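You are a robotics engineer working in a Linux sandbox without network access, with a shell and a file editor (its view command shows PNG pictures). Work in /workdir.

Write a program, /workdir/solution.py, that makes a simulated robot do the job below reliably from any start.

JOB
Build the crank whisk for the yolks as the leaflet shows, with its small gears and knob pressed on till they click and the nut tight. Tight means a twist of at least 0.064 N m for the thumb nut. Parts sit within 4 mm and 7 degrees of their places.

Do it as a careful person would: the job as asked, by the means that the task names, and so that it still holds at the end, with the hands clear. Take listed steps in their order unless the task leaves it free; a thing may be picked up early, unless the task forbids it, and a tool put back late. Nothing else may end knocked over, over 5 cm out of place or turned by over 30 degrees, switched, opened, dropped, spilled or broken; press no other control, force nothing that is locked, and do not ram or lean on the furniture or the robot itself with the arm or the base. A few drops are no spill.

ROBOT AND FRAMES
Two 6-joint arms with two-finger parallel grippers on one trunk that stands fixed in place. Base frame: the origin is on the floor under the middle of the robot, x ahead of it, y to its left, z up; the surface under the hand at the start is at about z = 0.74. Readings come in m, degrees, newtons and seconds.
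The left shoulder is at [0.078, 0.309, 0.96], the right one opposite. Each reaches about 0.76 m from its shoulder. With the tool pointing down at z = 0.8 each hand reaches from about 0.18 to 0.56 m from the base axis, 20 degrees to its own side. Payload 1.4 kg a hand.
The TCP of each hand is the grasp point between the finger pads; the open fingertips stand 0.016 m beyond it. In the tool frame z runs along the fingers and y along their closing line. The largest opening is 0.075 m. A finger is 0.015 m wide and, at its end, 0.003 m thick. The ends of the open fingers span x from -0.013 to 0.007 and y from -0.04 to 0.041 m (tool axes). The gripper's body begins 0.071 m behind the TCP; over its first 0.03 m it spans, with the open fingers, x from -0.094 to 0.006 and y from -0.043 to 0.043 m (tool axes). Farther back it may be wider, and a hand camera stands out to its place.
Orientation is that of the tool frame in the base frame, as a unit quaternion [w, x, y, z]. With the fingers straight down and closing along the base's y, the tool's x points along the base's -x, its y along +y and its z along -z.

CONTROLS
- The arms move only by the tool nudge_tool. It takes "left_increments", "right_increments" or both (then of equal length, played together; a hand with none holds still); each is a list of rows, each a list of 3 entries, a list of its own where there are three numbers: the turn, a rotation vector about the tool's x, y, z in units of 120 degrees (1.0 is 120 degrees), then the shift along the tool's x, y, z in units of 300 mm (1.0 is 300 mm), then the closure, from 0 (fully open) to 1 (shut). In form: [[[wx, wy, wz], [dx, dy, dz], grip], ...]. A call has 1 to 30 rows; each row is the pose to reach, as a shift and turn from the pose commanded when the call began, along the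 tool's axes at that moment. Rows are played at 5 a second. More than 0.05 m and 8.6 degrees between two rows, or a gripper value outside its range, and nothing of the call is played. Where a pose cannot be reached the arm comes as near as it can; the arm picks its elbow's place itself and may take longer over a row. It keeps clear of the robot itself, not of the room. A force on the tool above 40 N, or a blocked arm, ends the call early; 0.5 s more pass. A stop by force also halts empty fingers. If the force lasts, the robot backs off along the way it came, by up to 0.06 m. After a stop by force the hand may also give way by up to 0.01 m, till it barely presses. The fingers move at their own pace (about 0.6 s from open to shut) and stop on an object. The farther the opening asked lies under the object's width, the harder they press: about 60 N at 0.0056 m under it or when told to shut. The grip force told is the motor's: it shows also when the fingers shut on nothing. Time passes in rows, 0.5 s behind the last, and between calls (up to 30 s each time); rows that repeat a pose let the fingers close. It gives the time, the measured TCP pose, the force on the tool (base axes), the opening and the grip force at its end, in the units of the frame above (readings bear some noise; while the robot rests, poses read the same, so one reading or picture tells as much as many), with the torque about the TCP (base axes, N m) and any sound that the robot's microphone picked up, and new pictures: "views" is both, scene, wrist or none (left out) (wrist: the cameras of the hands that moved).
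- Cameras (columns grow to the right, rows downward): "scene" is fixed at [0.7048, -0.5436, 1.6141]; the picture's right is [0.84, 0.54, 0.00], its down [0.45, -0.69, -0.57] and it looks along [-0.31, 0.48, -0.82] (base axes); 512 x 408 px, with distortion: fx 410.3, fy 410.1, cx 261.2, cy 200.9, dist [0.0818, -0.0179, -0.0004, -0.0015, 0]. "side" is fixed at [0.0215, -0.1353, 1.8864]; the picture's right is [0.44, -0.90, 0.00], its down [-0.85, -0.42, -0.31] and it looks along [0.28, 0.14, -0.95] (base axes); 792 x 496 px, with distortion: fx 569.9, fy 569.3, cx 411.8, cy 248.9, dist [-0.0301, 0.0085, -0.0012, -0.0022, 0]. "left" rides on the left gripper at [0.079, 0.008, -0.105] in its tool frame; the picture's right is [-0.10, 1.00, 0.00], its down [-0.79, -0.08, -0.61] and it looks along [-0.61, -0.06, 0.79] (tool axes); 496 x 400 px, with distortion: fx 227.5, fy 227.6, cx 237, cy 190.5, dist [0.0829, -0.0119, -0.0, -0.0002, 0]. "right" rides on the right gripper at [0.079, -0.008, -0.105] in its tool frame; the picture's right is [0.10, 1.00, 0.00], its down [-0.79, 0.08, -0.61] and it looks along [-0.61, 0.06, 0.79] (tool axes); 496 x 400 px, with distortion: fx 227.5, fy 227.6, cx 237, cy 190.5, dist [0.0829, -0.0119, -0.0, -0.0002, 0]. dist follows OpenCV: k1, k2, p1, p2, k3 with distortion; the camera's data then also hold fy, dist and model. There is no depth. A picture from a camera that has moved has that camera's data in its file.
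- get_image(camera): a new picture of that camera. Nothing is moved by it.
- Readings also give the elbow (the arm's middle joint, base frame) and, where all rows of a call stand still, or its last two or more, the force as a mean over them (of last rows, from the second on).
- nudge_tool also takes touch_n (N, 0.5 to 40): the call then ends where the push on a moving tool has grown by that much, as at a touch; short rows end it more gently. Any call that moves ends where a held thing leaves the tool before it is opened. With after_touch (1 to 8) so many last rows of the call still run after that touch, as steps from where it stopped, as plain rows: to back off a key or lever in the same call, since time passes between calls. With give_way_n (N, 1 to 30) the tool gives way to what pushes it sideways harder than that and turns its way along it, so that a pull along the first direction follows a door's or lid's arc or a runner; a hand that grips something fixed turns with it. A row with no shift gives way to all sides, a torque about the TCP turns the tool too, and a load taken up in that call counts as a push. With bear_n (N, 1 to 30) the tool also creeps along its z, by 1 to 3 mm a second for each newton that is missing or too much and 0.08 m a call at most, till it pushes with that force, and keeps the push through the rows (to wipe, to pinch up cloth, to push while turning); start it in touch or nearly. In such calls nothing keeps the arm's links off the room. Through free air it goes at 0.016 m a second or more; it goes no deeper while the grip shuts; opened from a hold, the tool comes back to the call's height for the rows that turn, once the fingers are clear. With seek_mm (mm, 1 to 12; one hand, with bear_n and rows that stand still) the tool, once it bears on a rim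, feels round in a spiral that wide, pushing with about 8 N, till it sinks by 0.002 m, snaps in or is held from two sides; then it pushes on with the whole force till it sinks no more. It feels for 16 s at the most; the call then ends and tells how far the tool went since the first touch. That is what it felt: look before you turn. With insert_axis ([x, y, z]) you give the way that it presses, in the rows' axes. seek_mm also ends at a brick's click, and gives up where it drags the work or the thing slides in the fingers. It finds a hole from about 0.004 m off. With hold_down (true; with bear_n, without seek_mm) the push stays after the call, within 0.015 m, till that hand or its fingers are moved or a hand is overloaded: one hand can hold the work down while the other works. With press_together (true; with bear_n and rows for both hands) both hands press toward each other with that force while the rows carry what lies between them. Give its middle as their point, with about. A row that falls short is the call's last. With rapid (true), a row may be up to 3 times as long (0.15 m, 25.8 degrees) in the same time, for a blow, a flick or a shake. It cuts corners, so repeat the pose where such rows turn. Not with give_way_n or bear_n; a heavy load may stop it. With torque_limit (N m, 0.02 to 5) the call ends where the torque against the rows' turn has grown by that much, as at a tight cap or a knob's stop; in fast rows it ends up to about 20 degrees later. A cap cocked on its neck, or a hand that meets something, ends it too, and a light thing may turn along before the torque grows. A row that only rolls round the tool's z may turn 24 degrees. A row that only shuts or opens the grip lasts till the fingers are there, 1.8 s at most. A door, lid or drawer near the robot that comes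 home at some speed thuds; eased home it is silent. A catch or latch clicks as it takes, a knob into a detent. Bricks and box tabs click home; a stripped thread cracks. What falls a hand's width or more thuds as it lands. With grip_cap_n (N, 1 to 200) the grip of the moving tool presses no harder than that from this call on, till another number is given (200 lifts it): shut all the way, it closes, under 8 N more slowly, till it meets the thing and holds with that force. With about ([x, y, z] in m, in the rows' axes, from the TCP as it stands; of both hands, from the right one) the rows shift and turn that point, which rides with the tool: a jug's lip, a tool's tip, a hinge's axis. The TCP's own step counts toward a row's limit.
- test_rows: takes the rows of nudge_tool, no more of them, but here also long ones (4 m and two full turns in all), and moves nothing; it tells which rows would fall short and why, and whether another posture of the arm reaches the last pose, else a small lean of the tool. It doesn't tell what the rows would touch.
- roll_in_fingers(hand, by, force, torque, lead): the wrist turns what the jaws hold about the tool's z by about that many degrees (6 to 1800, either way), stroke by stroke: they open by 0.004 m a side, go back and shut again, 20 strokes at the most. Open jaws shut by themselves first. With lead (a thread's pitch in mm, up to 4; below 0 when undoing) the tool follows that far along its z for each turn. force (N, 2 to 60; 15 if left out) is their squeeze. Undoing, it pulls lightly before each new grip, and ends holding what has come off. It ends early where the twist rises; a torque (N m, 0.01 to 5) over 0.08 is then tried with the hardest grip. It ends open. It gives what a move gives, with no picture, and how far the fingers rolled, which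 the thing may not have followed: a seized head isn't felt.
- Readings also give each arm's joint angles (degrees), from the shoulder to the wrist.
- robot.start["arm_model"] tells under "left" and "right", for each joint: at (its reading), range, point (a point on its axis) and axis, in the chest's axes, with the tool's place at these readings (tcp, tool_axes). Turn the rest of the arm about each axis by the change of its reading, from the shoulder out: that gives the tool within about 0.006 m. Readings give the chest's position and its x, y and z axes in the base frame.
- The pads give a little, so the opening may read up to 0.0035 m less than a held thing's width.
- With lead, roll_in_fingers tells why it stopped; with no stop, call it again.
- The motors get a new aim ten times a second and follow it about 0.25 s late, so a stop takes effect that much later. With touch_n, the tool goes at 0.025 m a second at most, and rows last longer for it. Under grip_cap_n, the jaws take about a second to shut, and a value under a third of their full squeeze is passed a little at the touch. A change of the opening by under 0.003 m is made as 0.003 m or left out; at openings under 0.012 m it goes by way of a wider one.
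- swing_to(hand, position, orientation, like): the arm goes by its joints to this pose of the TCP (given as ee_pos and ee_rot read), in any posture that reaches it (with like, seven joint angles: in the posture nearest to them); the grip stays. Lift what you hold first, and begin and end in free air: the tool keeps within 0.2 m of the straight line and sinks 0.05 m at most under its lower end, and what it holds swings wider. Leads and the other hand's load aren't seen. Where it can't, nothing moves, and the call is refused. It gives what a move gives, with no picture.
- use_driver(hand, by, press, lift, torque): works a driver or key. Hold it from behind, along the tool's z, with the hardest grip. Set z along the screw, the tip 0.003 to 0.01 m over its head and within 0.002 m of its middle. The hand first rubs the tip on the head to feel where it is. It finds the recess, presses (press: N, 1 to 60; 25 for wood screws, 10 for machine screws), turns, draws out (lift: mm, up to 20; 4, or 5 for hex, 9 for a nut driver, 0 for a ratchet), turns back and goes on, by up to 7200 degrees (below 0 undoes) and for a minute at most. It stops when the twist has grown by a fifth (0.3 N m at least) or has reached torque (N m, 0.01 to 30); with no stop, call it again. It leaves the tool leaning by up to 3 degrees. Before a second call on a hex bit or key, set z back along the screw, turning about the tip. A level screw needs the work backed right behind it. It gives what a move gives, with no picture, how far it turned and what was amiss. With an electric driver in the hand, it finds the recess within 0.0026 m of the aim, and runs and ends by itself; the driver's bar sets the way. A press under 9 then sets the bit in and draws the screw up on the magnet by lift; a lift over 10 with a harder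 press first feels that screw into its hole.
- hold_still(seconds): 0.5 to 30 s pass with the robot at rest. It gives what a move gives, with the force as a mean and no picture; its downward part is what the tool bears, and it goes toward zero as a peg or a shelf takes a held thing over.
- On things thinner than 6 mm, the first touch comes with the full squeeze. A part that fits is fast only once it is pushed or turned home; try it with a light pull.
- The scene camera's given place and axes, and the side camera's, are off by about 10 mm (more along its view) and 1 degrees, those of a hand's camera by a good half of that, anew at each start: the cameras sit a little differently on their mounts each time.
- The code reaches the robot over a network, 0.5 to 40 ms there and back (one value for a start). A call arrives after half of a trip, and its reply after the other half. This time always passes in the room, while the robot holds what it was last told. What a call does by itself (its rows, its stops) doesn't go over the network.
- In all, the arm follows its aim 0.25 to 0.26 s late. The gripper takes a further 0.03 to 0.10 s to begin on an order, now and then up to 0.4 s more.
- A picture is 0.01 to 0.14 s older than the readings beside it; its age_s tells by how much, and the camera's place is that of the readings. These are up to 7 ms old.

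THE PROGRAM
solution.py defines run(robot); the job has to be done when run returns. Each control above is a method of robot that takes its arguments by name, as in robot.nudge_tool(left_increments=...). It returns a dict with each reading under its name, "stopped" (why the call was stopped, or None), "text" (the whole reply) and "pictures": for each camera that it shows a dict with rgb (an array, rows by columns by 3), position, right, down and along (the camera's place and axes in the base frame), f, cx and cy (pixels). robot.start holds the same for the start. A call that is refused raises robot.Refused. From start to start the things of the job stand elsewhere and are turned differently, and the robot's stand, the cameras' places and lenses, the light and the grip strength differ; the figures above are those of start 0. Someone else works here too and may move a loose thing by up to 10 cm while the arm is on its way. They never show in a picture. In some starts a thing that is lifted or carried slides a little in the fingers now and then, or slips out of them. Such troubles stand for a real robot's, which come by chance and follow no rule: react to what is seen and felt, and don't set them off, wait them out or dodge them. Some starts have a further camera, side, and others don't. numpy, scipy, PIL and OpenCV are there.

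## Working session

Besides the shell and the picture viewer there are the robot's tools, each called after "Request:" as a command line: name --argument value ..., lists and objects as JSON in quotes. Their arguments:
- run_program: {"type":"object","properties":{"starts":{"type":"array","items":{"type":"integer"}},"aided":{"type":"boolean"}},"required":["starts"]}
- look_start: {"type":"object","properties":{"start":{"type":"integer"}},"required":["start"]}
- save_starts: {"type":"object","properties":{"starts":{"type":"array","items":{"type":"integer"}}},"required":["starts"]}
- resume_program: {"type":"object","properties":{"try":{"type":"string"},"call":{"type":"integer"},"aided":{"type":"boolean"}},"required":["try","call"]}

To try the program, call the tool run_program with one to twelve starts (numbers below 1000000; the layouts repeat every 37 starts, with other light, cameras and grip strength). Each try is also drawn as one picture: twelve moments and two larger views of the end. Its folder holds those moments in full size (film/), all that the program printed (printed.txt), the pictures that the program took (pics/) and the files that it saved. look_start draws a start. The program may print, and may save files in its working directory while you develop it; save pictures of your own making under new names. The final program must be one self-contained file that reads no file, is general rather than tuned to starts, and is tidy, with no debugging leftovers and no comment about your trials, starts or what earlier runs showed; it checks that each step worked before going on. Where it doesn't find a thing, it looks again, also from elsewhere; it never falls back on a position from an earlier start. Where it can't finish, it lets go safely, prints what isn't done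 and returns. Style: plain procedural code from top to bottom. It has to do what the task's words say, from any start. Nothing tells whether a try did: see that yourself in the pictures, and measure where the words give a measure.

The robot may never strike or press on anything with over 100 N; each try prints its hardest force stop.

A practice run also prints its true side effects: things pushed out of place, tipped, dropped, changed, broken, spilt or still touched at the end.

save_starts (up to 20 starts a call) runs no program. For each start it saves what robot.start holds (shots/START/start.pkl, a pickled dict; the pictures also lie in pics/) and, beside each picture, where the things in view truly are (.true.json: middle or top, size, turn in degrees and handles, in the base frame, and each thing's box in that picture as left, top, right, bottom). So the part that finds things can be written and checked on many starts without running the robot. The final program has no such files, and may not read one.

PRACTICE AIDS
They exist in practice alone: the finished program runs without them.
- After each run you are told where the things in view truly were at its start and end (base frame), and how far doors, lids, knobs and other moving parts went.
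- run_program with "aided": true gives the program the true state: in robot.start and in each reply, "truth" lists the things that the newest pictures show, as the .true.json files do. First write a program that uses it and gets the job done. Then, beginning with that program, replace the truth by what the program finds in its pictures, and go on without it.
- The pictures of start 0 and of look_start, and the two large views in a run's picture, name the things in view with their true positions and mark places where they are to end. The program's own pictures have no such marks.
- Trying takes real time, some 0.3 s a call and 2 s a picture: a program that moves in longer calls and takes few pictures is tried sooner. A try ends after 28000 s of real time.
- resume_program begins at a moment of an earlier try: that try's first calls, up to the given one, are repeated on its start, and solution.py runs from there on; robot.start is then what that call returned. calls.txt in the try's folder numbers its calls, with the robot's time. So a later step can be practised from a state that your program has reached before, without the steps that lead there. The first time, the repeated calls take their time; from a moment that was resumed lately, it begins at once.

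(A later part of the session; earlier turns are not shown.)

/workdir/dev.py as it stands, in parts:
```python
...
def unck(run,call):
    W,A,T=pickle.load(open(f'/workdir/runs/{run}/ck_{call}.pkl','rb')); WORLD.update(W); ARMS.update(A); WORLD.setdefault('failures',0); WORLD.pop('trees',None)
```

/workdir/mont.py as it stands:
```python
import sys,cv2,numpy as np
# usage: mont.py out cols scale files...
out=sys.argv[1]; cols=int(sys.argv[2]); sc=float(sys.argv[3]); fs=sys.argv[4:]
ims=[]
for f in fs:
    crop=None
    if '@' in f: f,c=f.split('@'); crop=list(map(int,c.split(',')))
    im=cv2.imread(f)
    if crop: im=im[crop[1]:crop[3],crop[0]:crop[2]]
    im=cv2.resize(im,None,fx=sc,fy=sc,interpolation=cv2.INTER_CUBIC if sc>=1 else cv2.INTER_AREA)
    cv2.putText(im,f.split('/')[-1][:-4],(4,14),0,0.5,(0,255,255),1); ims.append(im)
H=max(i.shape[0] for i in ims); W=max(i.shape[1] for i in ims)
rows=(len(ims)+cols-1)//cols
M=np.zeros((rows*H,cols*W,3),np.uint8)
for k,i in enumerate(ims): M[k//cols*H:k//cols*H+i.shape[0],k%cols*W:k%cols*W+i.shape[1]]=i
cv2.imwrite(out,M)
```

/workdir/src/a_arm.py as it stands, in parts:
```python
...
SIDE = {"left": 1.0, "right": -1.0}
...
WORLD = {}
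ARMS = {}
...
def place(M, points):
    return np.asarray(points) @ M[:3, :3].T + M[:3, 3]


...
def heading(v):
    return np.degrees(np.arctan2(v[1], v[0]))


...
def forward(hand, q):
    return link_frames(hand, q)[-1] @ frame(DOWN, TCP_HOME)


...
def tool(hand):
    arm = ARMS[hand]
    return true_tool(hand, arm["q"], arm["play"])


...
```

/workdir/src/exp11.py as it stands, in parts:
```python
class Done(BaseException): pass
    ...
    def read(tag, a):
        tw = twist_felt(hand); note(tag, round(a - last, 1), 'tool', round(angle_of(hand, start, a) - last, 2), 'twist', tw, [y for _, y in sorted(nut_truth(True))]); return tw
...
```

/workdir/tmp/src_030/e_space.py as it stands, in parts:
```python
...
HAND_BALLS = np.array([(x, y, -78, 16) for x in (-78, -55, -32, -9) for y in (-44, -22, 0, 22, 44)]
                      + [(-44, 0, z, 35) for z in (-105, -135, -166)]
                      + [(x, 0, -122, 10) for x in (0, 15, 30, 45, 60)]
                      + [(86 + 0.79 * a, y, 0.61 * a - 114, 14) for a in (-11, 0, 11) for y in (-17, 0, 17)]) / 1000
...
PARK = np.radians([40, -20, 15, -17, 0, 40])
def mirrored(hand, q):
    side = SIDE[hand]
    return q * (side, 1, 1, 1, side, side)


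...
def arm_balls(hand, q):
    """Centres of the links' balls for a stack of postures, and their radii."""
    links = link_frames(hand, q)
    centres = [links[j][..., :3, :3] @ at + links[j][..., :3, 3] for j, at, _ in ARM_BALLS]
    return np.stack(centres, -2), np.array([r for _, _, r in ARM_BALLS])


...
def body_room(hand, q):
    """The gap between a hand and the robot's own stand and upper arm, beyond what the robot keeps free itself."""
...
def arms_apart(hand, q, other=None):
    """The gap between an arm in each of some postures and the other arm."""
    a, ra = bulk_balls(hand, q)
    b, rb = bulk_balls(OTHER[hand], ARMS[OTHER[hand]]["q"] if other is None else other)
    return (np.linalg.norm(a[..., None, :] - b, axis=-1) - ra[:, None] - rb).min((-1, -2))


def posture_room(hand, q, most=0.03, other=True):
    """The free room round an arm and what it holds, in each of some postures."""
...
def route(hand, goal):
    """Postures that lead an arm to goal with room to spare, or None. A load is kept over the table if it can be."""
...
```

```bash
cd /workdir; W=230 ./L 033_start35 600 | awk 'NR<70' | cut -c1-260
```

```text
== 033_start35
[605 268s] sink 0.0 0.1 [-0.47 0.34]
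[609 269s] base lid 0.9 [0.17 0.23 0.09] [[-0.4, 0.0, -0.0], [0.3, -0.1, 0.2]]
[609 269s] hold crank 1.167 [0.24 0.06 0.05 -0.66 1.02 0.49]
[609 269s] insert error [0.61 0.16 1.15 -0.7 ]
[616 271s] base lid 0.765 [-0.69 0.1 -0.63] [[0.0, 0.4, 0.4], [-0.3, 0.1, 0.0]]
[616 271s] check crank 1.213 [0.99 0.64 3.9 -0.32]
[616 271s] CHECKPOINT before nut
[620 272s] inspect nut [1.24, 1.24] trust 1.242 moved [0.19 -0.46 -0.06] tilt 0.014
[620 282s] plan nut right direct 7.21 cost 7.21 lean 0 take 0.91 own 1.1 
[624 282s] in sight 1.0
[624 282s] hover nut 1.187 [0.26 0.48 0.15]
[629 282s] gripped nut gap 25.6 53.3 off [-1.31 -0.41 -3.13]
[638 285s] base lid 0.783 [-0.33 0.28 0.08] [[0.2, -0.2, 0.7], [0.3, -0.2, 0.3]]
[638 286s] hold nut 0.857 [0. 0.12 0.73 1.14 0.52 -0.77]
[638 286s] room [10.08 10.1 ] [0.1] 1.571
[640 286s] CHECKPOINT over nut
[643 287s] base lid 0.811 [0.37 -0.01 0.67] [[0.3, -0.1, 0.4], [-0.4, -0.8, 0.8]]
[643 287s] hold nut 0.852 [0.18 -0.48 -0.38 0.71 -0.86 -0.01]
[643 287s] change [-0.89 -0.1 0.37 -1.1 0.14 -0.68]
[648 287s] sink 4.0 6.388 [0.44 -0.41]
[652 288s] base lid 0.795 [0.48 0.11 0.46] [[0.4, -0.2, 0.4], [-0.8, -0.5, 1.3]]
[652 288s] hold nut 0.91 [-0.34 0.16 0.34 0.14 -0.42 -0.01]
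[652 288s] insert error [1.22 6.04 0.27 0. ]
[653 290s] > nudge left hand out of reach, approached as far as the arm can: row 6 (row 6: the arm would meet the robot's body; short by 0.021 m and 3.0 degrees) | the left forearm leant on something, up to 15 N
[653 290s] REACH left [-93. 6. 22. -18. 44. 2.] 0.027 0.099 [-51. -25. 20. -13. 36. 32.]
[654 290s] > nudge the left forearm leant on something, up to 14 N
[655 290s] > nudge the left forearm leant on something, up to 13 N
[655 290s] turn 0 0 6 0.03 -2.0 None 
[656 290s] > nudge the left forearm leant on something, up to 13 N
[657 290s] > nudge the left forearm leant on something, up to 13 N
[658 290s] > nudge the left forearm leant on something, up to 13 N
[659 290s] > nudge the left forearm leant on something, up to 13 N
[660 290s] > nudge the left forearm leant on something, up to 13 N
[661 290s] > nudge the left forearm leant on something, up to 13 N
[662 290s] > nudge the left forearm leant on something, up to 13 N
[663 290s] > nudge the left forearm leant on something, up to 13 N
[664 290s] > nudge the left forearm leant on something, up to 13 N
[665 290s] > nudge the left forearm leant on something, up to 13 N
[666 290s] > nudge the left forearm leant on something, up to 13 N
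[666 290s] turn 6 -75 3 0.01 -5.6 None 
[667 290s] > nudge the left forearm leant on something, up to 13 N
[668 290s] > nudge the left forearm leant on something, up to 13 N
[669 290s] > nudge the left forearm leant on something, up to 13 N
[670 290s] > nudge the left forearm leant on something, up to 13 N
[671 290s] > nudge the left forearm leant on something, up to 13 N
[672 290s] > nudge the left forearm leant on something, up to 13 N
[673 290s] > nudge the left forearm leant on something, up to 13 N
[674 290s] > nudge the left forearm leant on something, up to 13 N
[674 290s] turn 84 -75 3 0.02 -2.4 None 
[675 290s] > nudge the left forearm leant on something, up to 13 N
[676 290s] > nudge the left forearm leant on something, up to 13 N
[677 290s] > nudge the left forearm leant on something, up to 13 N
[678 290s] > nudge the left forearm leant on something, up to 13 N
[679 290s] > nudge the left forearm leant on something, up to 13 N
[680 290s] > nudge the left forearm leant on something, up to 13 N
[681 290s] > nudge the left forearm leant on something, up to 13 N
[682 290s] > nudge the left forearm leant on something, up to 13 N
[682 290s] turn 162 -75 3 0.08 0.6 None 
[683 290s] > nudge the left forearm leant on something, up to 13 N
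[684 290s] > nudge the left forearm leant on something, up to 13 N
[685 290s] > nudge the left forearm leant on something, up to 13 N
[686 290s] > nudge the left forearm leant on something, up to 13 N
[687 290s] > nudge the left forearm leant on something, up to 13 N
[688 290s] > nudge the left forearm leant on something, up to 13 N
[689 290s] > nudge the left forearm leant on something, up to 13 N
[690 290s] > nudge the left forearm leant on something, up to 13 N
[691 290s] > nudge the left forearm leant on something, up to 13 N
[692 290s] > nudge the left forearm leant on something, up to 13 N
```

```bash
cd /workdir; ls runs/033_start35 | head -80; cat dev.py; sed -n 630,660p runs/033_start35/calls.txt | cut -c1-200; cat runs/033_start35/printed.txt | tail -20
```

```text
calls.txt
ck_101.pkl
ck_1184.pkl
ck_1280.pkl
ck_233.pkl
ck_265.pkl
ck_294.pkl
ck_320.pkl
ck_340.pkl
ck_366.pkl
ck_388.pkl
ck_412.pkl
ck_434.pkl
ck_460.pkl
ck_483.pkl
ck_522.pkl
ck_548.pkl
ck_570.pkl
ck_593.pkl
ck_616.pkl
ck_640.pkl
ck_973.pkl
film
film.png
log.txt
mass.txt
pics
printed.txt
s0105_inspectbowl.jpg
s0105_inspectbowl.pgz
s0109_inspectcover.jpg
s0109_inspectcover.pgz
s0113_inspectcrank.jpg
s0113_inspectcrank.pgz
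s0119_inspectbeater.jpg
s0119_inspectbeater.pgz
s0122_hoverbowl.jpg
s0122_hoverbowl.pgz
s0139_inspectbowl.jpg
s0139_inspectbowl.pgz
s0143_inspectbeater.jpg
s0143_inspectbeater.pgz
s0146_hoverbeater.jpg
s0146_hoverbeater.pgz
s0162_inspectbeater.jpg
s0162_inspectbeater.pgz
s0165_hoverbeater.jpg
s0165_hoverbeater.pgz
s0189_inspectbeater.jpg
s0189_inspectbeater.pgz
s0192_hoverbeater.jpg
s0192_hoverbeater.pgz
s0211_inspectbeater.jpg
s0211_inspectbeater.pgz
s0215_hoverbeater.jpg
s0215_hoverbeater.pgz
s0228_seatbeater.jpg
s0228_seatbeater.pgz
s0236_seatbeater.jpg
s0236_seatbeater.pgz
s0240_seatbeater.jpg
s0240_seatbeater.pgz
s0244_seatbeater.jpg
s0244_seatbeater.pgz
s0258_seatbeater.jpg
s0258_seatbeater.pgz
s0265_checkbeater.jpg
s0265_checkbeater.pgz
s0270_inspectbeater.jpg
s0270_inspectbeater.pgz
s0274_hoverbeater.jpg
s0274_hoverbeater.pgz
s0290_seatbeater.jpg
s0290_seatbeater.pgz
s0297_seatbeater.jpg
s0297_seatbeater.pgz
s0301_seatbeater.jpg
s0301_seatbeater.pgz
s0312_seatbeater.jpg
s0312_seatbeater.pgz
import glob,pickle,time,sys,os
for _f in sorted(glob.glob('/workdir/src/[a-y]_*.py')): exec(compile(open(_f).read(),_f,'exec'))
np.set_printoptions(precision=2,suppress=True,linewidth=170)
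WORLD.update(floor=TABLE,random=np.random.default_rng(0),things=[],doubted=[],failures=0)
def note(*a): pass
def snap(*a,**k): pass
def reset():
    for h in SIDE: ARMS[h]=dict(errors=ERROR_MEAN.copy(),held=None)
def bgr(im): return cv2.cvtColor(im,cv2.COLOR_RGB2BGR)
def tile(ims,cols,path='/workdir/tmp/a.png'):
    H=max(i.shape[0] for i in ims); W=max(i.shape[1] for i in ims); rows=(len(ims)+cols-1)//cols
    M=np.zeros((rows*H,cols*W,3),np.uint8)
    for k,i in enumerate(ims): M[k//cols*H:k//cols*H+i.shape[0],k%cols*W:k%cols*W+i.shape[1]]=i if i.ndim==3 else i[...,None]
    cv2.imwrite(path,bgr(M))
def show_err(h):
    e=ARMS[h]['errors']; sc=np.r_[[1000]*3,[57.3]*9,[1000]*3,[57.3]*7,1]; at=0 if h=='left' else 23
    print(h,e*sc); print('  +-',np.sqrt(np.diag(WORLD['doubt']))[at:at+23]*sc)
def virt(v,P,size,px=300,gamma=.75):
    """upright virtual pinhole view centred on P"""
    eye=v['camera'][:3,3]; d=unit(P-eye); r=unit(np.cross(d,UP)); dn=np.cross(d,r); a=(np.arange(px)-px/2+.5)*size/px
    uv=project(v,P+a[None,:,None]*r+a[:,None,None]*dn).astype(np.float32)
    im=cv2.remap(v['rgb'],uv,None,cv2.INTER_CUBIC); im=(255*(im/255)**gamma).astype(np.uint8)
    def to(Q):
        X=np.asarray(Q)-eye; X=X/(X@d)[...,None]*np.linalg.norm(P-eye); return np.stack([X@r,X@dn],-1)*px/size+px/2-.5
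    return im,to
def overlay(v,solids,pose,size,px=300,covers=(),centre=None,label=''):
    P,_=part_edges(solids,pose,v,covers); c=(P.min(0)+P.max(0))/2 if centre is None else centre
    im,to=virt(v,c,size,px)
    for p in to(P): cv2.circle(im,tuple(np.round(p*8).astype(int)),6,(255,0,255),-1,cv2.LINE_AA,3)
    cv2.putText(im,label,(3,12),0,.4,(255,255,0)); return im
def load(name):
    D=pickle.load(open(name,'rb')); V,tr,E=D[:3]; reset()
    for h in SIDE: ARMS[h]['errors']=E[h][0] if isinstance(E[h],tuple) else E[h]; ARMS[h]['mount']=None
    for v in V: v['clear']=clear_area(v); v.setdefault('tag','survey')
    return V,tr
import gzip
def unsnap(f):
    V,items,things,table,tr=pickle.load(gzip.open(f))
    for v in V: v['rgb']=cv2.imdecode(v['rgb'],1); v['clear']=v['clear'].astype(np.float32)
    WORLD.update(things=things,table=table,doubted=[],failures=0); return V,items,tr
def true_pose(kind,tr):
    name,off={'bowl':('beating bowl',(0,0,.044)),'lid':('gear lid',(-.0267,0,.0393)),'crank':('crank arm',(.025,0,.01))}[kind]
    T=[t for t in tr if t['name']==name]
    if not T: return None
    R=yaw_turn(T[0]['yaw']); return frame(R,np.array(T[0]['centre'])-R@off)
def unck(run,call):
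    W,A,T=pickle.load(open(f'/workdir/runs/{run}/ck_{call}.pkl','rb')); WORLD.update(W); ARMS.update(A); WORLD.setdefault('failures',0); WORLD.pop('trees',None)
630 1312.3 s nudge_tool
631 1315.5 s nudge_tool
632 1318.6 s nudge_tool
633 1321.8 s nudge_tool
634 1324.7 s nudge_tool
635 1332.0 s nudge_tool
636 1336.9 s nudge_tool
637 1336.9 s get_image
638 1336.9 s get_image
639 1339.6 s nudge_tool
640 1341.3 s nudge_tool
641 1342.6 s nudge_tool
642 1342.6 s get_image
643 1342.7 s get_image
644 1345.2 s nudge_tool
645 1346.5 s nudge_tool
646 1348.2 s nudge_tool
647 1349.8 s nudge_tool
648 1351.7 s nudge_tool
649 1353.0 s nudge_tool
650 1354.3 s nudge_tool
651 1354.3 s get_image
652 1354.3 s get_image
653 1359.0 s nudge_tool
654 1360.3 s nudge_tool
655 1361.0 s nudge_tool
656 1362.4 s nudge_tool
657 1363.7 s nudge_tool
658 1367.4 s nudge_tool
659 1368.7 s nudge_tool
660 1370.0 s nudge_tool
Not done: the knob may not be home
```

```bash
cd /workdir; cat > t.py <<'E'
from dev import *
for run,call in (('033_start35',640),('033_start6',752)):
    unck(run,call)
    for h in SIDE:
        print(h,np.degrees(ARMS[h]['q']).round(), tool(h)[:3,3], ARMS[h]['held'] is not None)
        print(arm_balls(h,ARMS[h]['q'])[0].round(3))
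    for t in WORLD['things']: print(t['kind'], t['pose'][:3,3].round(3), round(heading(t['pose'][:2,0])))
    oh=[h for h in SIDE if ARMS[h]['held'] is None][0]
    print('apart',arms_apart(oh,ARMS[oh]['q']),'room',posture_room(oh,ARMS[oh]['q'][None]), body_room(oh,ARMS[oh]['q']))
    for k in range(4):
        w=route(oh,mirrored(oh,PARK)); print(None if w is None else np.degrees(w).round())
    print(arms_apart(oh,mirrored(oh,PARK)))
E
python3 t.py; ls runs/033_start35/film | head -20; ls runs/033_start35/pics | wc -l
```

```text
left [-75.  35.   8. -31.  52. -10.] [0.26 0.02 0.89] False
[[ 0.07  0.24  1.02]
 [ 0.09  0.2   1.07]
 [ 0.1   0.16  1.13]
 [ 0.1   0.13  1.18]
 [ 0.11  0.09  1.22]
 [ 0.12  0.06  1.19]
 [ 0.13  0.03  1.16]
 [ 0.14 -0.01  1.12]
 [ 0.15 -0.04  1.09]
 [ 0.16 -0.08  1.05]
 [ 0.16 -0.07  1.01]
 [ 0.17 -0.12  0.97]]
right [  44.   36.  -20.  -21.    0. -104.] [0.36 0.04 0.92] True
[[ 0.1  -0.26  1.02]
 [ 0.13 -0.23  1.07]
 [ 0.16 -0.2   1.13]
 [ 0.19 -0.18  1.17]
 [ 0.2  -0.17  1.23]
 [ 0.23 -0.14  1.22]
 [ 0.26 -0.1   1.2 ]
 [ 0.3  -0.07  1.19]
 [ 0.33 -0.04  1.18]
 [ 0.37 -0.    1.16]
 [ 0.37  0.    1.12]
 [ 0.42  0.05  1.1 ]]
green board [ 0.42 -0.2   0.74] -90
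wooden board [0.43 0.37 0.74] -84
leaflet [0.63 0.1  0.74] -91
bowl [0.36 0.06 0.74] 178
lid [0.36 0.06 0.82] -178
drive gear [0.36 0.03 0.83] -37
small gear [0.34 0.07 0.83] 135
small gear [0.39 0.08 0.83] 98
nut [0.37 0.03 0.92] -137
knob [ 0.36 -0.29  0.76] -95
cover [0.36 0.06 0.83] -178
crank [0.37 0.03 0.87] 127
beater [0.39 0.07 0.74] 45
beater [0.34 0.08 0.74] 8
apart 0.033928142792259995 room [0.03] 0.023411162493974916
[[-103.   -7.   26.  -13.   40.    7.]
 [ -33.  -41.    7.  -13.   39.    6.]
 [  40.  -20.   15.  -17.    0.   40.]]
[[-92.  25.  18. -13.  28. -11.]
 [-43. -55.  10. -16.  -1.  18.]
 [ 40. -20.  15. -17.   0.  40.]]
None
None
0.17037990027719302
left [-12.  30.  -9. -20.  -2. 101.] [0.45 0.17 0.92] True
[[0.11 0.29 1.02]
 [0.15 0.28 1.08]
 [0.18 0.27 1.14]
 [0.21 0.27 1.19]
 [0.23 0.26 1.25]
 [0.27 0.26 1.23]
 [0.32 0.24 1.21]
 [0.36 0.23 1.19]
 [0.41 0.23 1.18]
 [0.45 0.21 1.16]
 [0.46 0.21 1.11]
 [0.51 0.2  1.09]]
right [ 72.  53. -22. -57. -54.  52.] [0.37 0.13 0.9 ] False
[[ 0.08 -0.23  1.  ]
 [ 0.1  -0.17  1.04]
 [ 0.12 -0.12  1.09]
 [ 0.13 -0.08  1.12]
 [ 0.14 -0.05  1.17]
 [ 0.15 -0.01  1.15]
 [ 0.17  0.03  1.12]
 [ 0.18  0.07  1.1 ]
 [ 0.19  0.11  1.07]
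 [ 0.21  0.15  1.04]
 [ 0.21  0.17  1.01]
 [ 0.23  0.23  1.01]]
green board [ 0.57 -0.05  0.74] -90
wooden board [0.6  0.51 0.74] -92
leaflet [0.77 0.23 0.74] -88
bowl [0.45 0.2  0.74] -173
lid [0.45 0.2  0.82] -178
drive gear [0.45 0.17 0.83] 132
small gear [0.43 0.21 0.83] -110
small gear [0.47 0.21 0.83] 23
nut [0.45 0.17 0.92] -139
knob [ 0.68 -0.13  0.76] 80
cover [0.45 0.2  0.83] -179
crank [0.45 0.17 0.87] 128
beater [0.47 0.21 0.74] 67
beater [0.43 0.21 0.74] 96
apart 0.02499989068498222 room [0.02] 0.08507816847910378
None
None
[[ 47.  17.  35. -42. -34.  23.]
 [-40. -20.  15. -17.  -0. -40.]]
[[ 68.  33.   4. -38. -24.  28.]
 [-40. -20.  15. -17.  -0. -40.]]
0.4046866001743531
00_0s.png
01_56s.png
02_131s.png
03_322s.png
04_519s.png
05_797s.png
06_1095s.png
07_1352s.png
08_1663s.png
09_2270s.png
10_2676s.png
11_2742s.png
590
```

View /workdir/runs/033_start35/film.png

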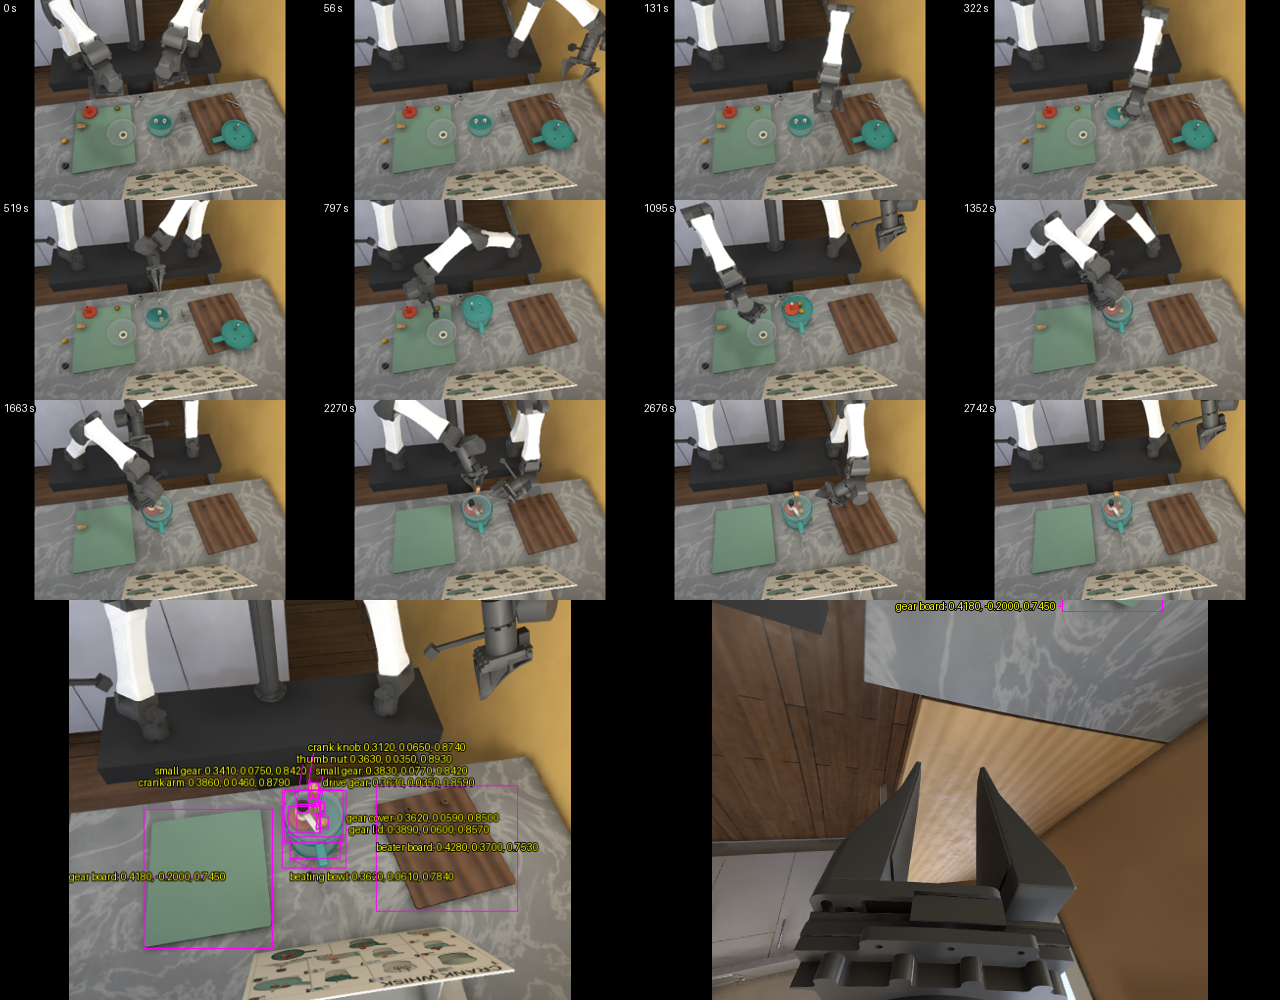

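```bash
cd /workdir; python3 mont.py tmp/a.png 2 1.3 start0/pics/000_scene.png start0/pics/000_side.png runs/033_start35/film/07_1352s.png runs/033_start35/film/08_1663s.png; cat start0/pics/000_scene.json; cat start0/pics/000_side.json; grep -h "leant" runs/0[23]*/log.txt | sed 's/.*> //' | sort | uniq -c | sort -rn | head; grep -l leant runs/*/log.txt; grep -h "REACH" runs/0[23]*/log.txt | wc -l;  grep -h "robot's body" runs/0[23]*/log.txt | wc -l
```

```text
{"position": [0.7048, -0.5436, 1.6141], "right": [0.8404, 0.542, 0.0], "down": [0.4466, -0.6926, -0.5664], "along": [-0.307, 0.476, -0.8241], "f": 410.3, "cx": 261.2, "cy": 200.9, "fy": 410.1, "dist": [0.0818, -0.0179, -0.0004, -0.0015, 0], "model": "radial", "age_s": 0.064}{"position": [0.0215, -0.1353, 1.8864], "right": [0.4377, -0.8991, 0.0], "down": [-0.8543, -0.4159, -0.3117], "along": [0.2802, 0.1364, -0.9502], "f": 569.9, "cx": 411.8, "cy": 248.9, "fy": 569.3, "dist": [-0.0301, 0.0085, -0.0012, -0.0022, 0], "model": "radial", "age_s": 0.052}    260 nudge the left forearm leant on something, up to 13 N
      1 nudge the left forearm leant on something, up to 14 N
      1 nudge the left forearm leant on something, up to 13 N | stopped in row 14 (right hand): the torque grew by the amount asked; the commanded pose is now the measured one
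      1 nudge left hand out of reach, approached as far as the arm can: row 6 (row 6: the arm would meet the robot's body; short by 0.021 m and 3.0 degrees) | the left forearm leant on something, up to 15 N
runs/016_start1/log.txt
runs/033_start35/log.txt
184
27
```

View /workdir/tmp/a.png

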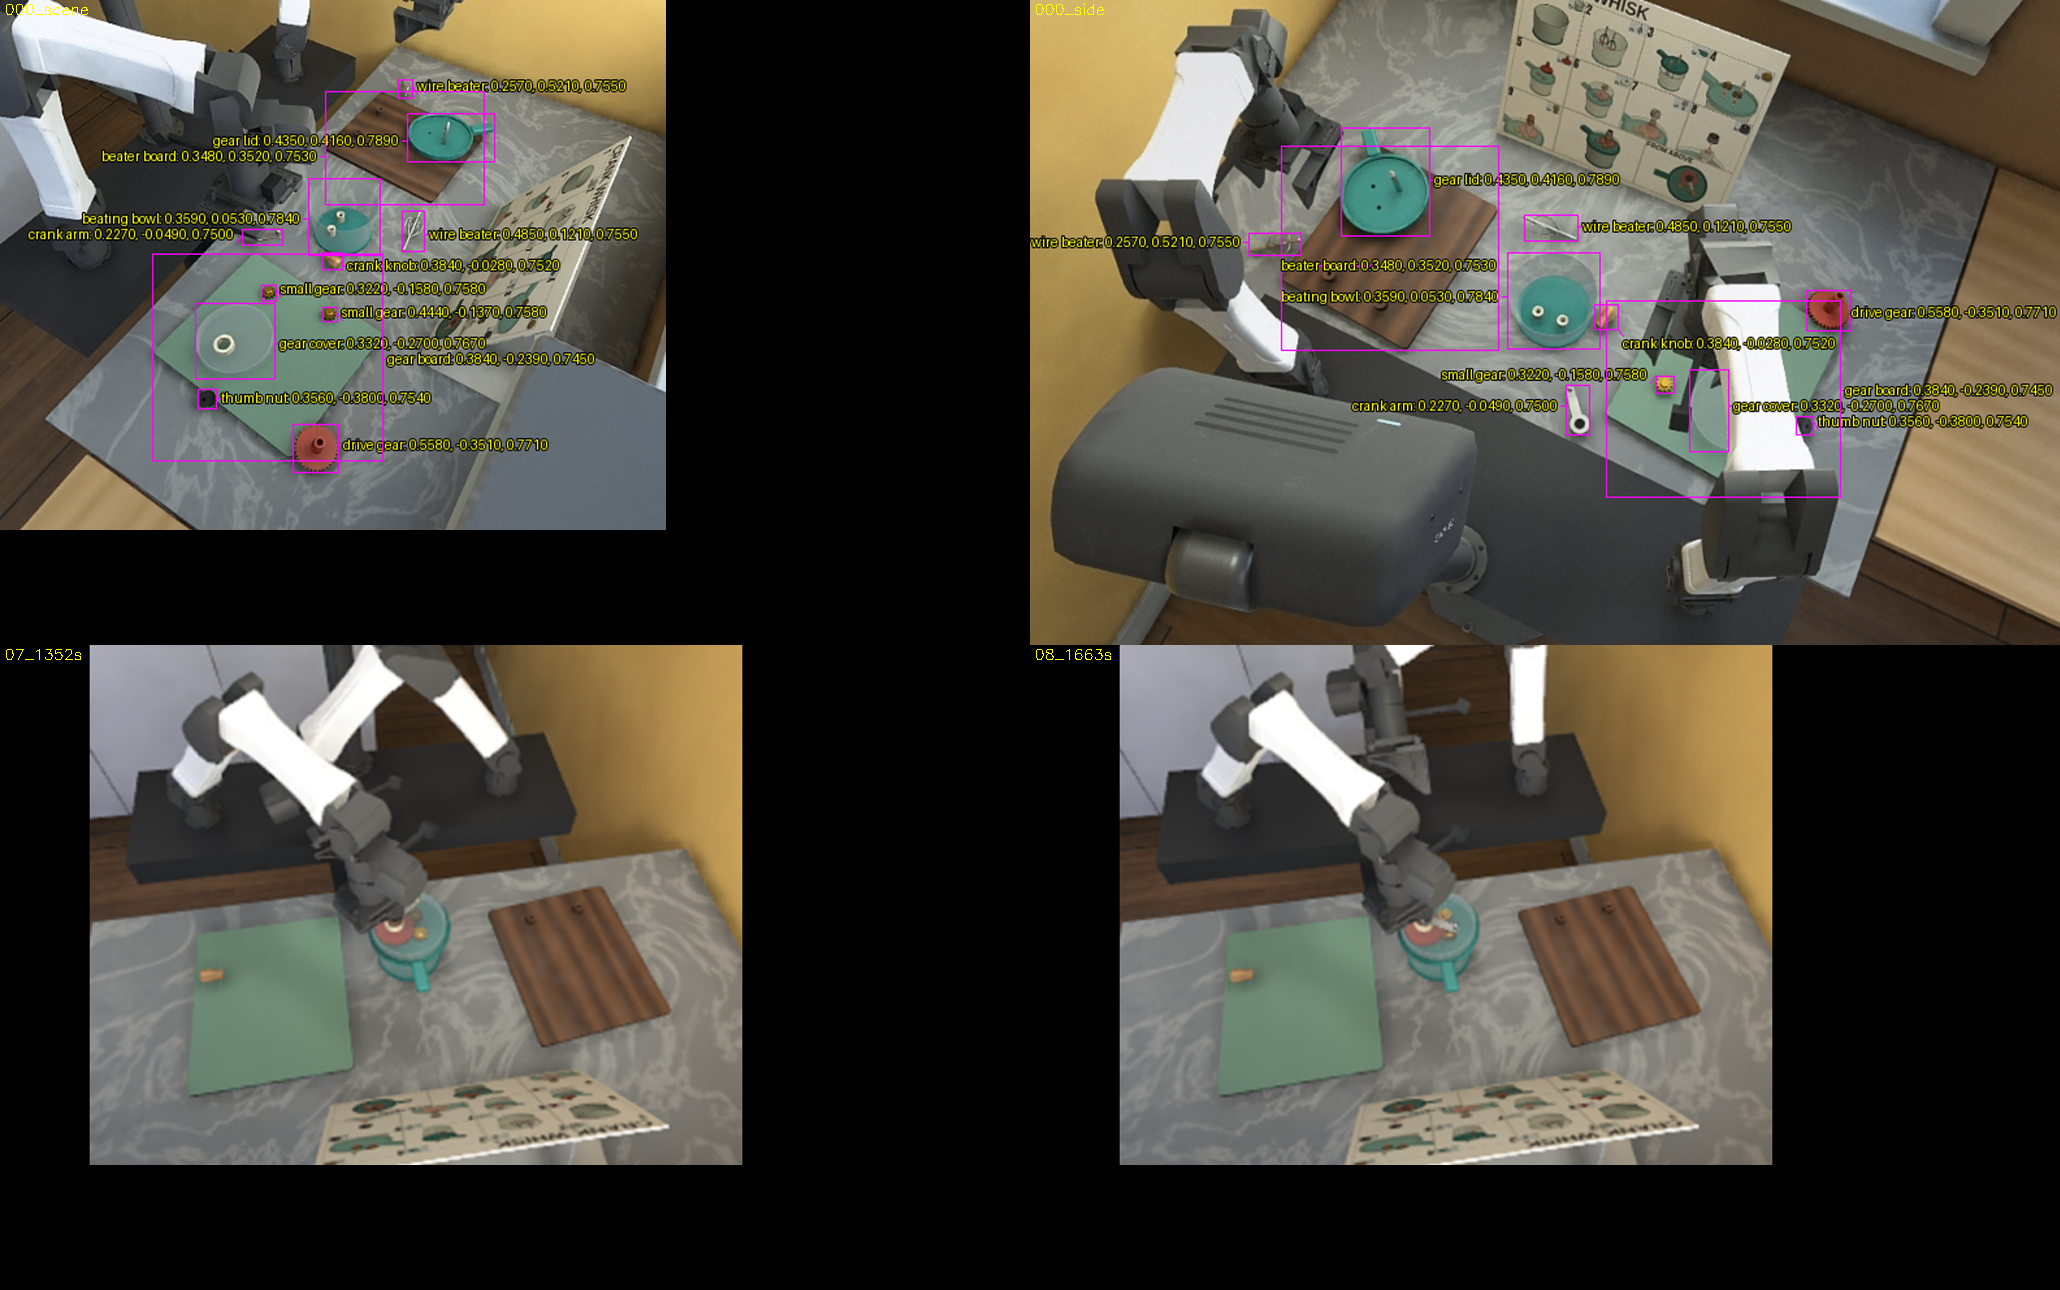

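```bash
cd /workdir; for f in runs/0[23]*/log.txt; do grep -A1 -h "out of reach" $f | grep -v '^--' | paste - - | sed -E "s#^#$(basename $(dirname $f)) #" ; done | sed -E 's/ +/ /g; s/hand out of reach, approached as far as the arm can: //; s/> nudge//' | grep -v "033_start6 " | cut -c1-260 | head -70
```

```text
025_start2 [102 18s]  right row 5 (row 5: the arm would meet the robot's body; short by 0.019 m and 5.0 degrees)	[102 38s] survey 47 0.282
025_start4 [628 182s]  left row 7 (row 7: the arm would meet the robot's body; short by 0.03 m and 3.0 degrees)	[629 182s] > nudge left hand out of reach, approached as far as the arm can: row 1 (row 1: the arm would meet the other arm; short by 0.009 m and 1.
025_start4 [630 182s]  left row 1 (row 1: the arm would meet the other arm; short by 0.025 m and 7.0 degrees)	[631 182s] > nudge left hand out of reach, approached as far as the arm can: row 1 (row 1: the arm would meet the other arm; short by 0.031 m and 4.0 
025_start4 [634 183s] base lid 0.851 [ 0.74 0.93 0.01 -0.03 -0.03 0.17] [[-0.1, -0.0, -0.0], [0.5, 0.1, -0.1]]	[650 186s]  left row 4 (row 4: the arm would meet the robot's body; short by 0.014 m and 2.0 degrees)
025_start4 [652 186s] turn 0 0 10 -0.02 -1.2 None 	
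025_start5 [444 177s]  right row 18 (row 18: the arm would meet the robot's body; short by 0.003 m and 0.0 degrees)	[446 177s] base lid 1.215 [ 0.61 -0.71 0.01 0.02 0.04 -0.74] [[0.0, 0.1, 0.0], [1.0, -0.5, -0.5]]
026_start2 [102 24s]  right row 5 (row 5: the arm would meet the robot's body; short by 0.018 m and 4.0 degrees)	[102 24s] REACH right [ 77. 32. 8. -44. -40. 58.] 0.025 0.119 [ 84. 33. 14. -57. -45. 55.]
026_start9 [582 332s]  right row 6 (row 6: the arm would meet the robot's body; short by 0.004 m and 1.0 degrees)	[582 332s] REACH right [ 26. 6. 56. -53. -16. -72.] 0.004 0.229 [ 26. 6. 56. -53. -15. -74.]
026_start9 [670 351s]  right row 2 (row 2: the arm would meet the robot's body; short by 0.011 m and 6.0 degrees)	[670 351s] REACH right [ 63. 11. 44. -89. 10. 97.] 0.023 0.216 [ 76. 17. 43. -105. -13. 74.]
027_start10 [298 217s]  left row 7 (row 7: the arm would meet the robot's body; short by 0.007 m and 8.0 degrees)	[298 217s] REACH left [-58. 18. 39. -65. -1. -67.] 0.002 0.258 [-63. 19. 36. -59. -4. -96.]
027_start11 [99 23s]  right row 7 (row 7: the arm would meet the robot's body; short by 0.003 m and 1.0 degrees)	[99 23s] REACH right [ 75. 29. 17. -53. -41. 58.] 0.012 0.119 [ 77. 28. 21. -58. -43. 57.]
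027_start2 [102 24s]  right row 6 (row 6: the arm would meet the robot's body; short by 0.017 m and 4.0 degrees)	[102 24s] REACH right [ 77. 32. 8. -44. -40. 58.] 0.022 0.118 [ 84. 33. 14. -57. -45. 54.]
027_start2 [184 214s]  left row 10 (row 10: the arm would meet the other arm; short by 0.027 m and 2.0 degrees)	[184 214s] REACH left [ 6. 32. -13. -44. -18. -15.] 0.177 -0.02 [ 3. 47. -19. -49. -22. -20.]
027_start2 [1179 505s]  right row 17 (row 17: the arm would meet the other arm; short by 0.004 m and 1.0 degrees)	[1179 505s] REACH right [ 82. 59. -8. -111. -66. 53.] 0.007 0.021 [ 82. 61. -11. -109. -68. 51.]
029_start17 [783 448s]  left row 11 (row 11: the arm would meet the other arm; short by 0.007 m and 0.0 degrees)	[783 448s] REACH left [ -81. 44. -28. -40. 13. -102.] 0.07 0.017 [ -82. 50. -32. -42. 13. -102.]
029_start21 [97 25s]  right row 7 (row 7: the arm would meet the robot's body; short by 0.019 m and 5.0 degrees)	[97 25s] REACH right [ 76. 27. 17. -46. -43. 58.] 0.024 0.116 [ 84. 27. 23. -58. -48. 55.]
029_start23 [107 245s]  left row 12 (row 12: the arm would meet the robot's body; short by 0.016 m and 1.0 degrees)	[107 245s] REACH left [-67. 33. 10. -60. 4. -6.] 0.021 0.117 [-70. 35. 10. -63. 4. -2.]
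030_start17 [394 245s]  right row 15 (row 15: the arm would meet the robot's body; short by 0.006 m and 2.0 degrees)	[394 245s] REACH right [ 58. 23. 33. -84. 16. 82.] 0.018 0.23 [ 59. 24. 34. -85. 16. 84.]
030_start19 [853 341s]  right row 17 (row 17: the arm would meet the robot's body; short by 0.006 m and 0.0 degrees)	[853 341s] REACH right [ 82. 38. 1. -45. -48. 53.] 0.017 0.02 [ 82. 40. 0. -46. -48. 54.]
033_start34 [98 18s]  right row 8 (row 8: the arm would meet the robot's body; short by 0.01 m and 2.0 degrees)	[98 18s] REACH right [ 75. 25. 22. -55. -43. 52.] 0.013 0.129 [ 77. 25. 25. -59. -45. 51.]
033_start34 [631 266s]  right row 16 (row 16: the arm would meet the robot's body; short by 0.005 m and 2.0 degrees)	[631 266s] REACH right [ 98. 27. 9. -51. -64. 68.] 0.071 0.052 [ 88. 41. 3. -44. -68. 46.]
033_start34 [868 281s]  right row 3 (row 3: the arm would meet the robot's body; short by 0.005 m and 1.0 degrees)	[868 281s] REACH right [ 75. 45. -20. -30. -32. 95.] 0.062 0.018 [ 75. 50. -18. -27. -20. 95.]
033_start34 [869 281s]  right row 1 (row 1: the arm would meet the robot's body; short by 0.012 m and 2.0 degrees)	[869 281s] REACH right [ 75. 45. -20. -30. -32. 95.] 0.062 0.019 [ 75. 51. -17. -27. -17. 95.]
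033_start34 [870 281s]  right row 1 (row 1: the arm would meet the robot's body; short by 0.011 m and 2.0 degrees)	[870 281s] REACH right [ 75. 45. -20. -30. -32. 95.] 0.062 0.019 [ 75. 53. -16. -26. -14. 95.]
033_start34 [871 281s]  right row 1 (row 1: the arm would meet the robot's body; short by 0.012 m and 2.0 degrees)	[871 281s] REACH right [ 75. 45. -20. -30. -32. 95.] 0.062 0.018 [ 75. 54. -15. -26. -10. 95.]
033_start34 [872 281s]  right row 1 (row 1: the arm would meet the robot's body; short by 0.011 m and 2.0 degrees)	[872 281s] REACH right [ 75. 45. -20. -30. -32. 95.] 0.062 0.018 [ 75. 55. -15. -25. -7. 95.]
033_start34 [873 281s]  right row 1 (row 1: the arm would meet the robot's body; short by 0.012 m and 2.0 degrees)	[873 281s] REACH right [ 75. 45. -20. -29. -32. 95.] 0.062 0.018 [ 75. 56. -14. -25. -5. 95.]
033_start34 [876 281s]  right row 1 (row 1: the arm would meet the robot's body; short by 0.016 m and 3.0 degrees)	[876 281s] REACH right [ 75. 48. -21. -28. -26. 95.] 0.042 0.006 [ 75. 45. -27. -21. -27. 95.]
033_start35 [653 290s]  left row 6 (row 6: the arm would meet the robot's body; short by 0.021 m and 3.0 degrees) | the left forearm leant on something, up to 15 N	[653 290s] REACH left [-93. 6. 22. -18. 44. 2.] 0.027 0.099 [-51. -25. 20. -13. 36. 32.]
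033_start36 [96 17s]  right row 6 (row 6: the arm would meet the robot's body; short by 0.012 m and 3.0 degrees)	[96 17s] REACH right [ 81. 31. 9. -50. -43. 61.] 0.026 0.075 [ 85. 32. 12. -58. -45. 59.]
033_start36 [116 135s]  right row 15 (row 15: the arm would meet the robot's body; short by 0.003 m and 6.0 degrees)	[116 135s] REACH right [ 66. 30. 16. -68. 12. 38.] 0.013 0.142 [ 67. 30. 17. -67. 13. 57.]
033_start4 [808 289s]  right row 4 (row 4: the arm would meet the robot's body; short by 0.003 m and 9.0 degrees)	[808 289s] REACH right [ 57. 5. 50. -69. 4. 57.] 0.016 0.282 [ 60. 6. 49. -62. 7. 90.]
```

```bash
cd /workdir; cat > t.py <<'E'
from dev import *
import re
unck('033_start35',640)
ev=[]
for f in sorted(glob.glob('runs/0[23]*/log.txt')):
    L=open(f).read().split('\n')
    for a,b in zip(L,L[1:]):
        if "robot's body" in a and 'REACH' in b:
            m=re.search(r'REACH (\w+) \[(.*?)\]',b); ev.append((f[5:16],m[1],np.radians([float(x) for x in m[2].split()])))
for f,h,q in ev:
    M=forward(h,q); hb=np.c_[place(M,HAND_BALLS[:,:3]),HAND_BALLS[:,3]]
    c,r=arm_balls(h,q); B=np.r_[hb,np.c_[c,r]]
    d=np.linalg.norm(B[:,:2]-(-0.035,0),axis=1)-B[:,3]
    k=d.argmin()
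    stand=np.linalg.norm(np.maximum(np.abs(B[:,:3]-(0,0,.6))-(.165,.42,.25),0),axis=-1)-B[:,3]; j=stand.argmin()
    print(f,h,np.degrees(q).round().astype(int),'mast %.3f'%d[k],k-len(hb),B[k,:3].round(2),'stand %.3f'%stand[j],j-len(hb),B[j,:3].round(2),'body %.3f'%body_room(h,q))
E
python3 t.py
```

```text
026_start2/ right [ 77  32   8 -44 -40  58] mast 0.115 6 [ 0.12 -0.04  1.17] stand 0.030 -33 [0.16 0.07 0.9 ] body 0.025
026_start9/ right [ 26   6  56 -53 -16 -72] mast 0.209 -3 [ 0.13 -0.15  0.88] stand 0.008 -1 [ 0.16 -0.12  0.87] body 0.003
026_start9/ right [ 63  11  44 -89  10  97] mast 0.176 8 [ 0.17 -0.09  1.09] stand 0.031 -33 [ 0.16 -0.01  0.9 ] body 0.026
027_start10 left [-58  18  39 -65  -1 -67] mast 0.188 -37 [0.17 0.04 0.87] stand 0.009 -37 [0.17 0.04 0.87] body 0.004
027_start11 right [ 75  29  17 -53 -41  58] mast 0.125 6 [ 0.13 -0.05  1.16] stand 0.015 -33 [0.17 0.05 0.88] body 0.010
027_start2/ right [ 77  32   8 -44 -40  58] mast 0.115 6 [ 0.12 -0.04  1.17] stand 0.030 -33 [0.16 0.07 0.9 ] body 0.025
029_start21 right [ 76  27  17 -46 -43  58] mast 0.121 7 [ 0.13 -0.02  1.14] stand 0.027 -33 [0.16 0.03 0.89] body 0.022
029_start23 left [-67  33  10 -60   4  -6] mast 0.160 5 [0.15 0.08 1.19] stand 0.027 -22 [ 0.18 -0.08  0.89] body 0.022
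030_start17 right [ 58  23  33 -84  16  82] mast 0.195 5 [ 0.16 -0.13  1.2 ] stand 0.027 -33 [0.19 0.03 0.88] body 0.022
030_start19 right [ 82  38   1 -45 -48  53] mast 0.091 6 [ 0.1  -0.01  1.15] stand 0.021 -33 [0.15 0.11 0.89] body 0.016
033_start34 right [ 75  25  22 -55 -43  52] mast 0.125 7 [ 0.13 -0.04  1.13] stand 0.020 -33 [0.17 0.04 0.89] body 0.015
033_start34 right [ 98  27   9 -51 -64  68] mast 0.010 7 [ 0.02 -0.01  1.16] stand 0.076 -33 [0.06 0.09 0.94] body 0.071
033_start34 right [ 75  45 -20 -30 -32  95] mast 0.125 5 [ 0.13 -0.04  1.18] stand 0.067 -33 [0.19 0.1  0.93] body 0.062
033_start34 right [ 75  45 -20 -30 -32  95] mast 0.125 5 [ 0.13 -0.04  1.18] stand 0.067 -33 [0.19 0.1  0.93] body 0.062
033_start34 right [ 75  45 -20 -30 -32  95] mast 0.125 5 [ 0.13 -0.04  1.18] stand 0.067 -33 [0.19 0.1  0.93] body 0.062
033_start34 right [ 75  45 -20 -30 -32  95] mast 0.125 5 [ 0.13 -0.04  1.18] stand 0.067 -33 [0.19 0.1  0.93] body 0.062
033_start34 right [ 75  45 -20 -30 -32  95] mast 0.125 5 [ 0.13 -0.04  1.18] stand 0.067 -33 [0.19 0.1  0.93] body 0.062
033_start34 right [ 75  45 -20 -29 -32  95] mast 0.125 5 [ 0.13 -0.04  1.18] stand 0.067 -33 [0.19 0.1  0.93] body 0.062
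033_start34 right [ 75  48 -21 -28 -26  95] mast 0.125 5 [ 0.13 -0.03  1.17] stand 0.047 -33 [0.18 0.1  0.91] body 0.042
033_start35 left [-93   6  22 -18  44   2] mast 0.033 10 [0.04 0.01 1.12] stand 0.124 -37 [0.07 0.   0.99] body 0.027
033_start36 right [ 81  31   9 -50 -43  61] mast 0.096 6 [ 0.1  -0.04  1.17] stand 0.034 -33 [0.14 0.08 0.9 ] body 0.029
033_start36 right [ 66  30  16 -68  12  38] mast 0.164 5 [ 0.15 -0.09  1.2 ] stand 0.026 -18 [0.18 0.05 0.89] body 0.011
033_start4/ right [ 57   5  50 -69   4  57] mast 0.176 -33 [ 0.15 -0.06  0.9 ] stand 0.022 -18 [ 0.18 -0.12  0.89] body 0.013
```

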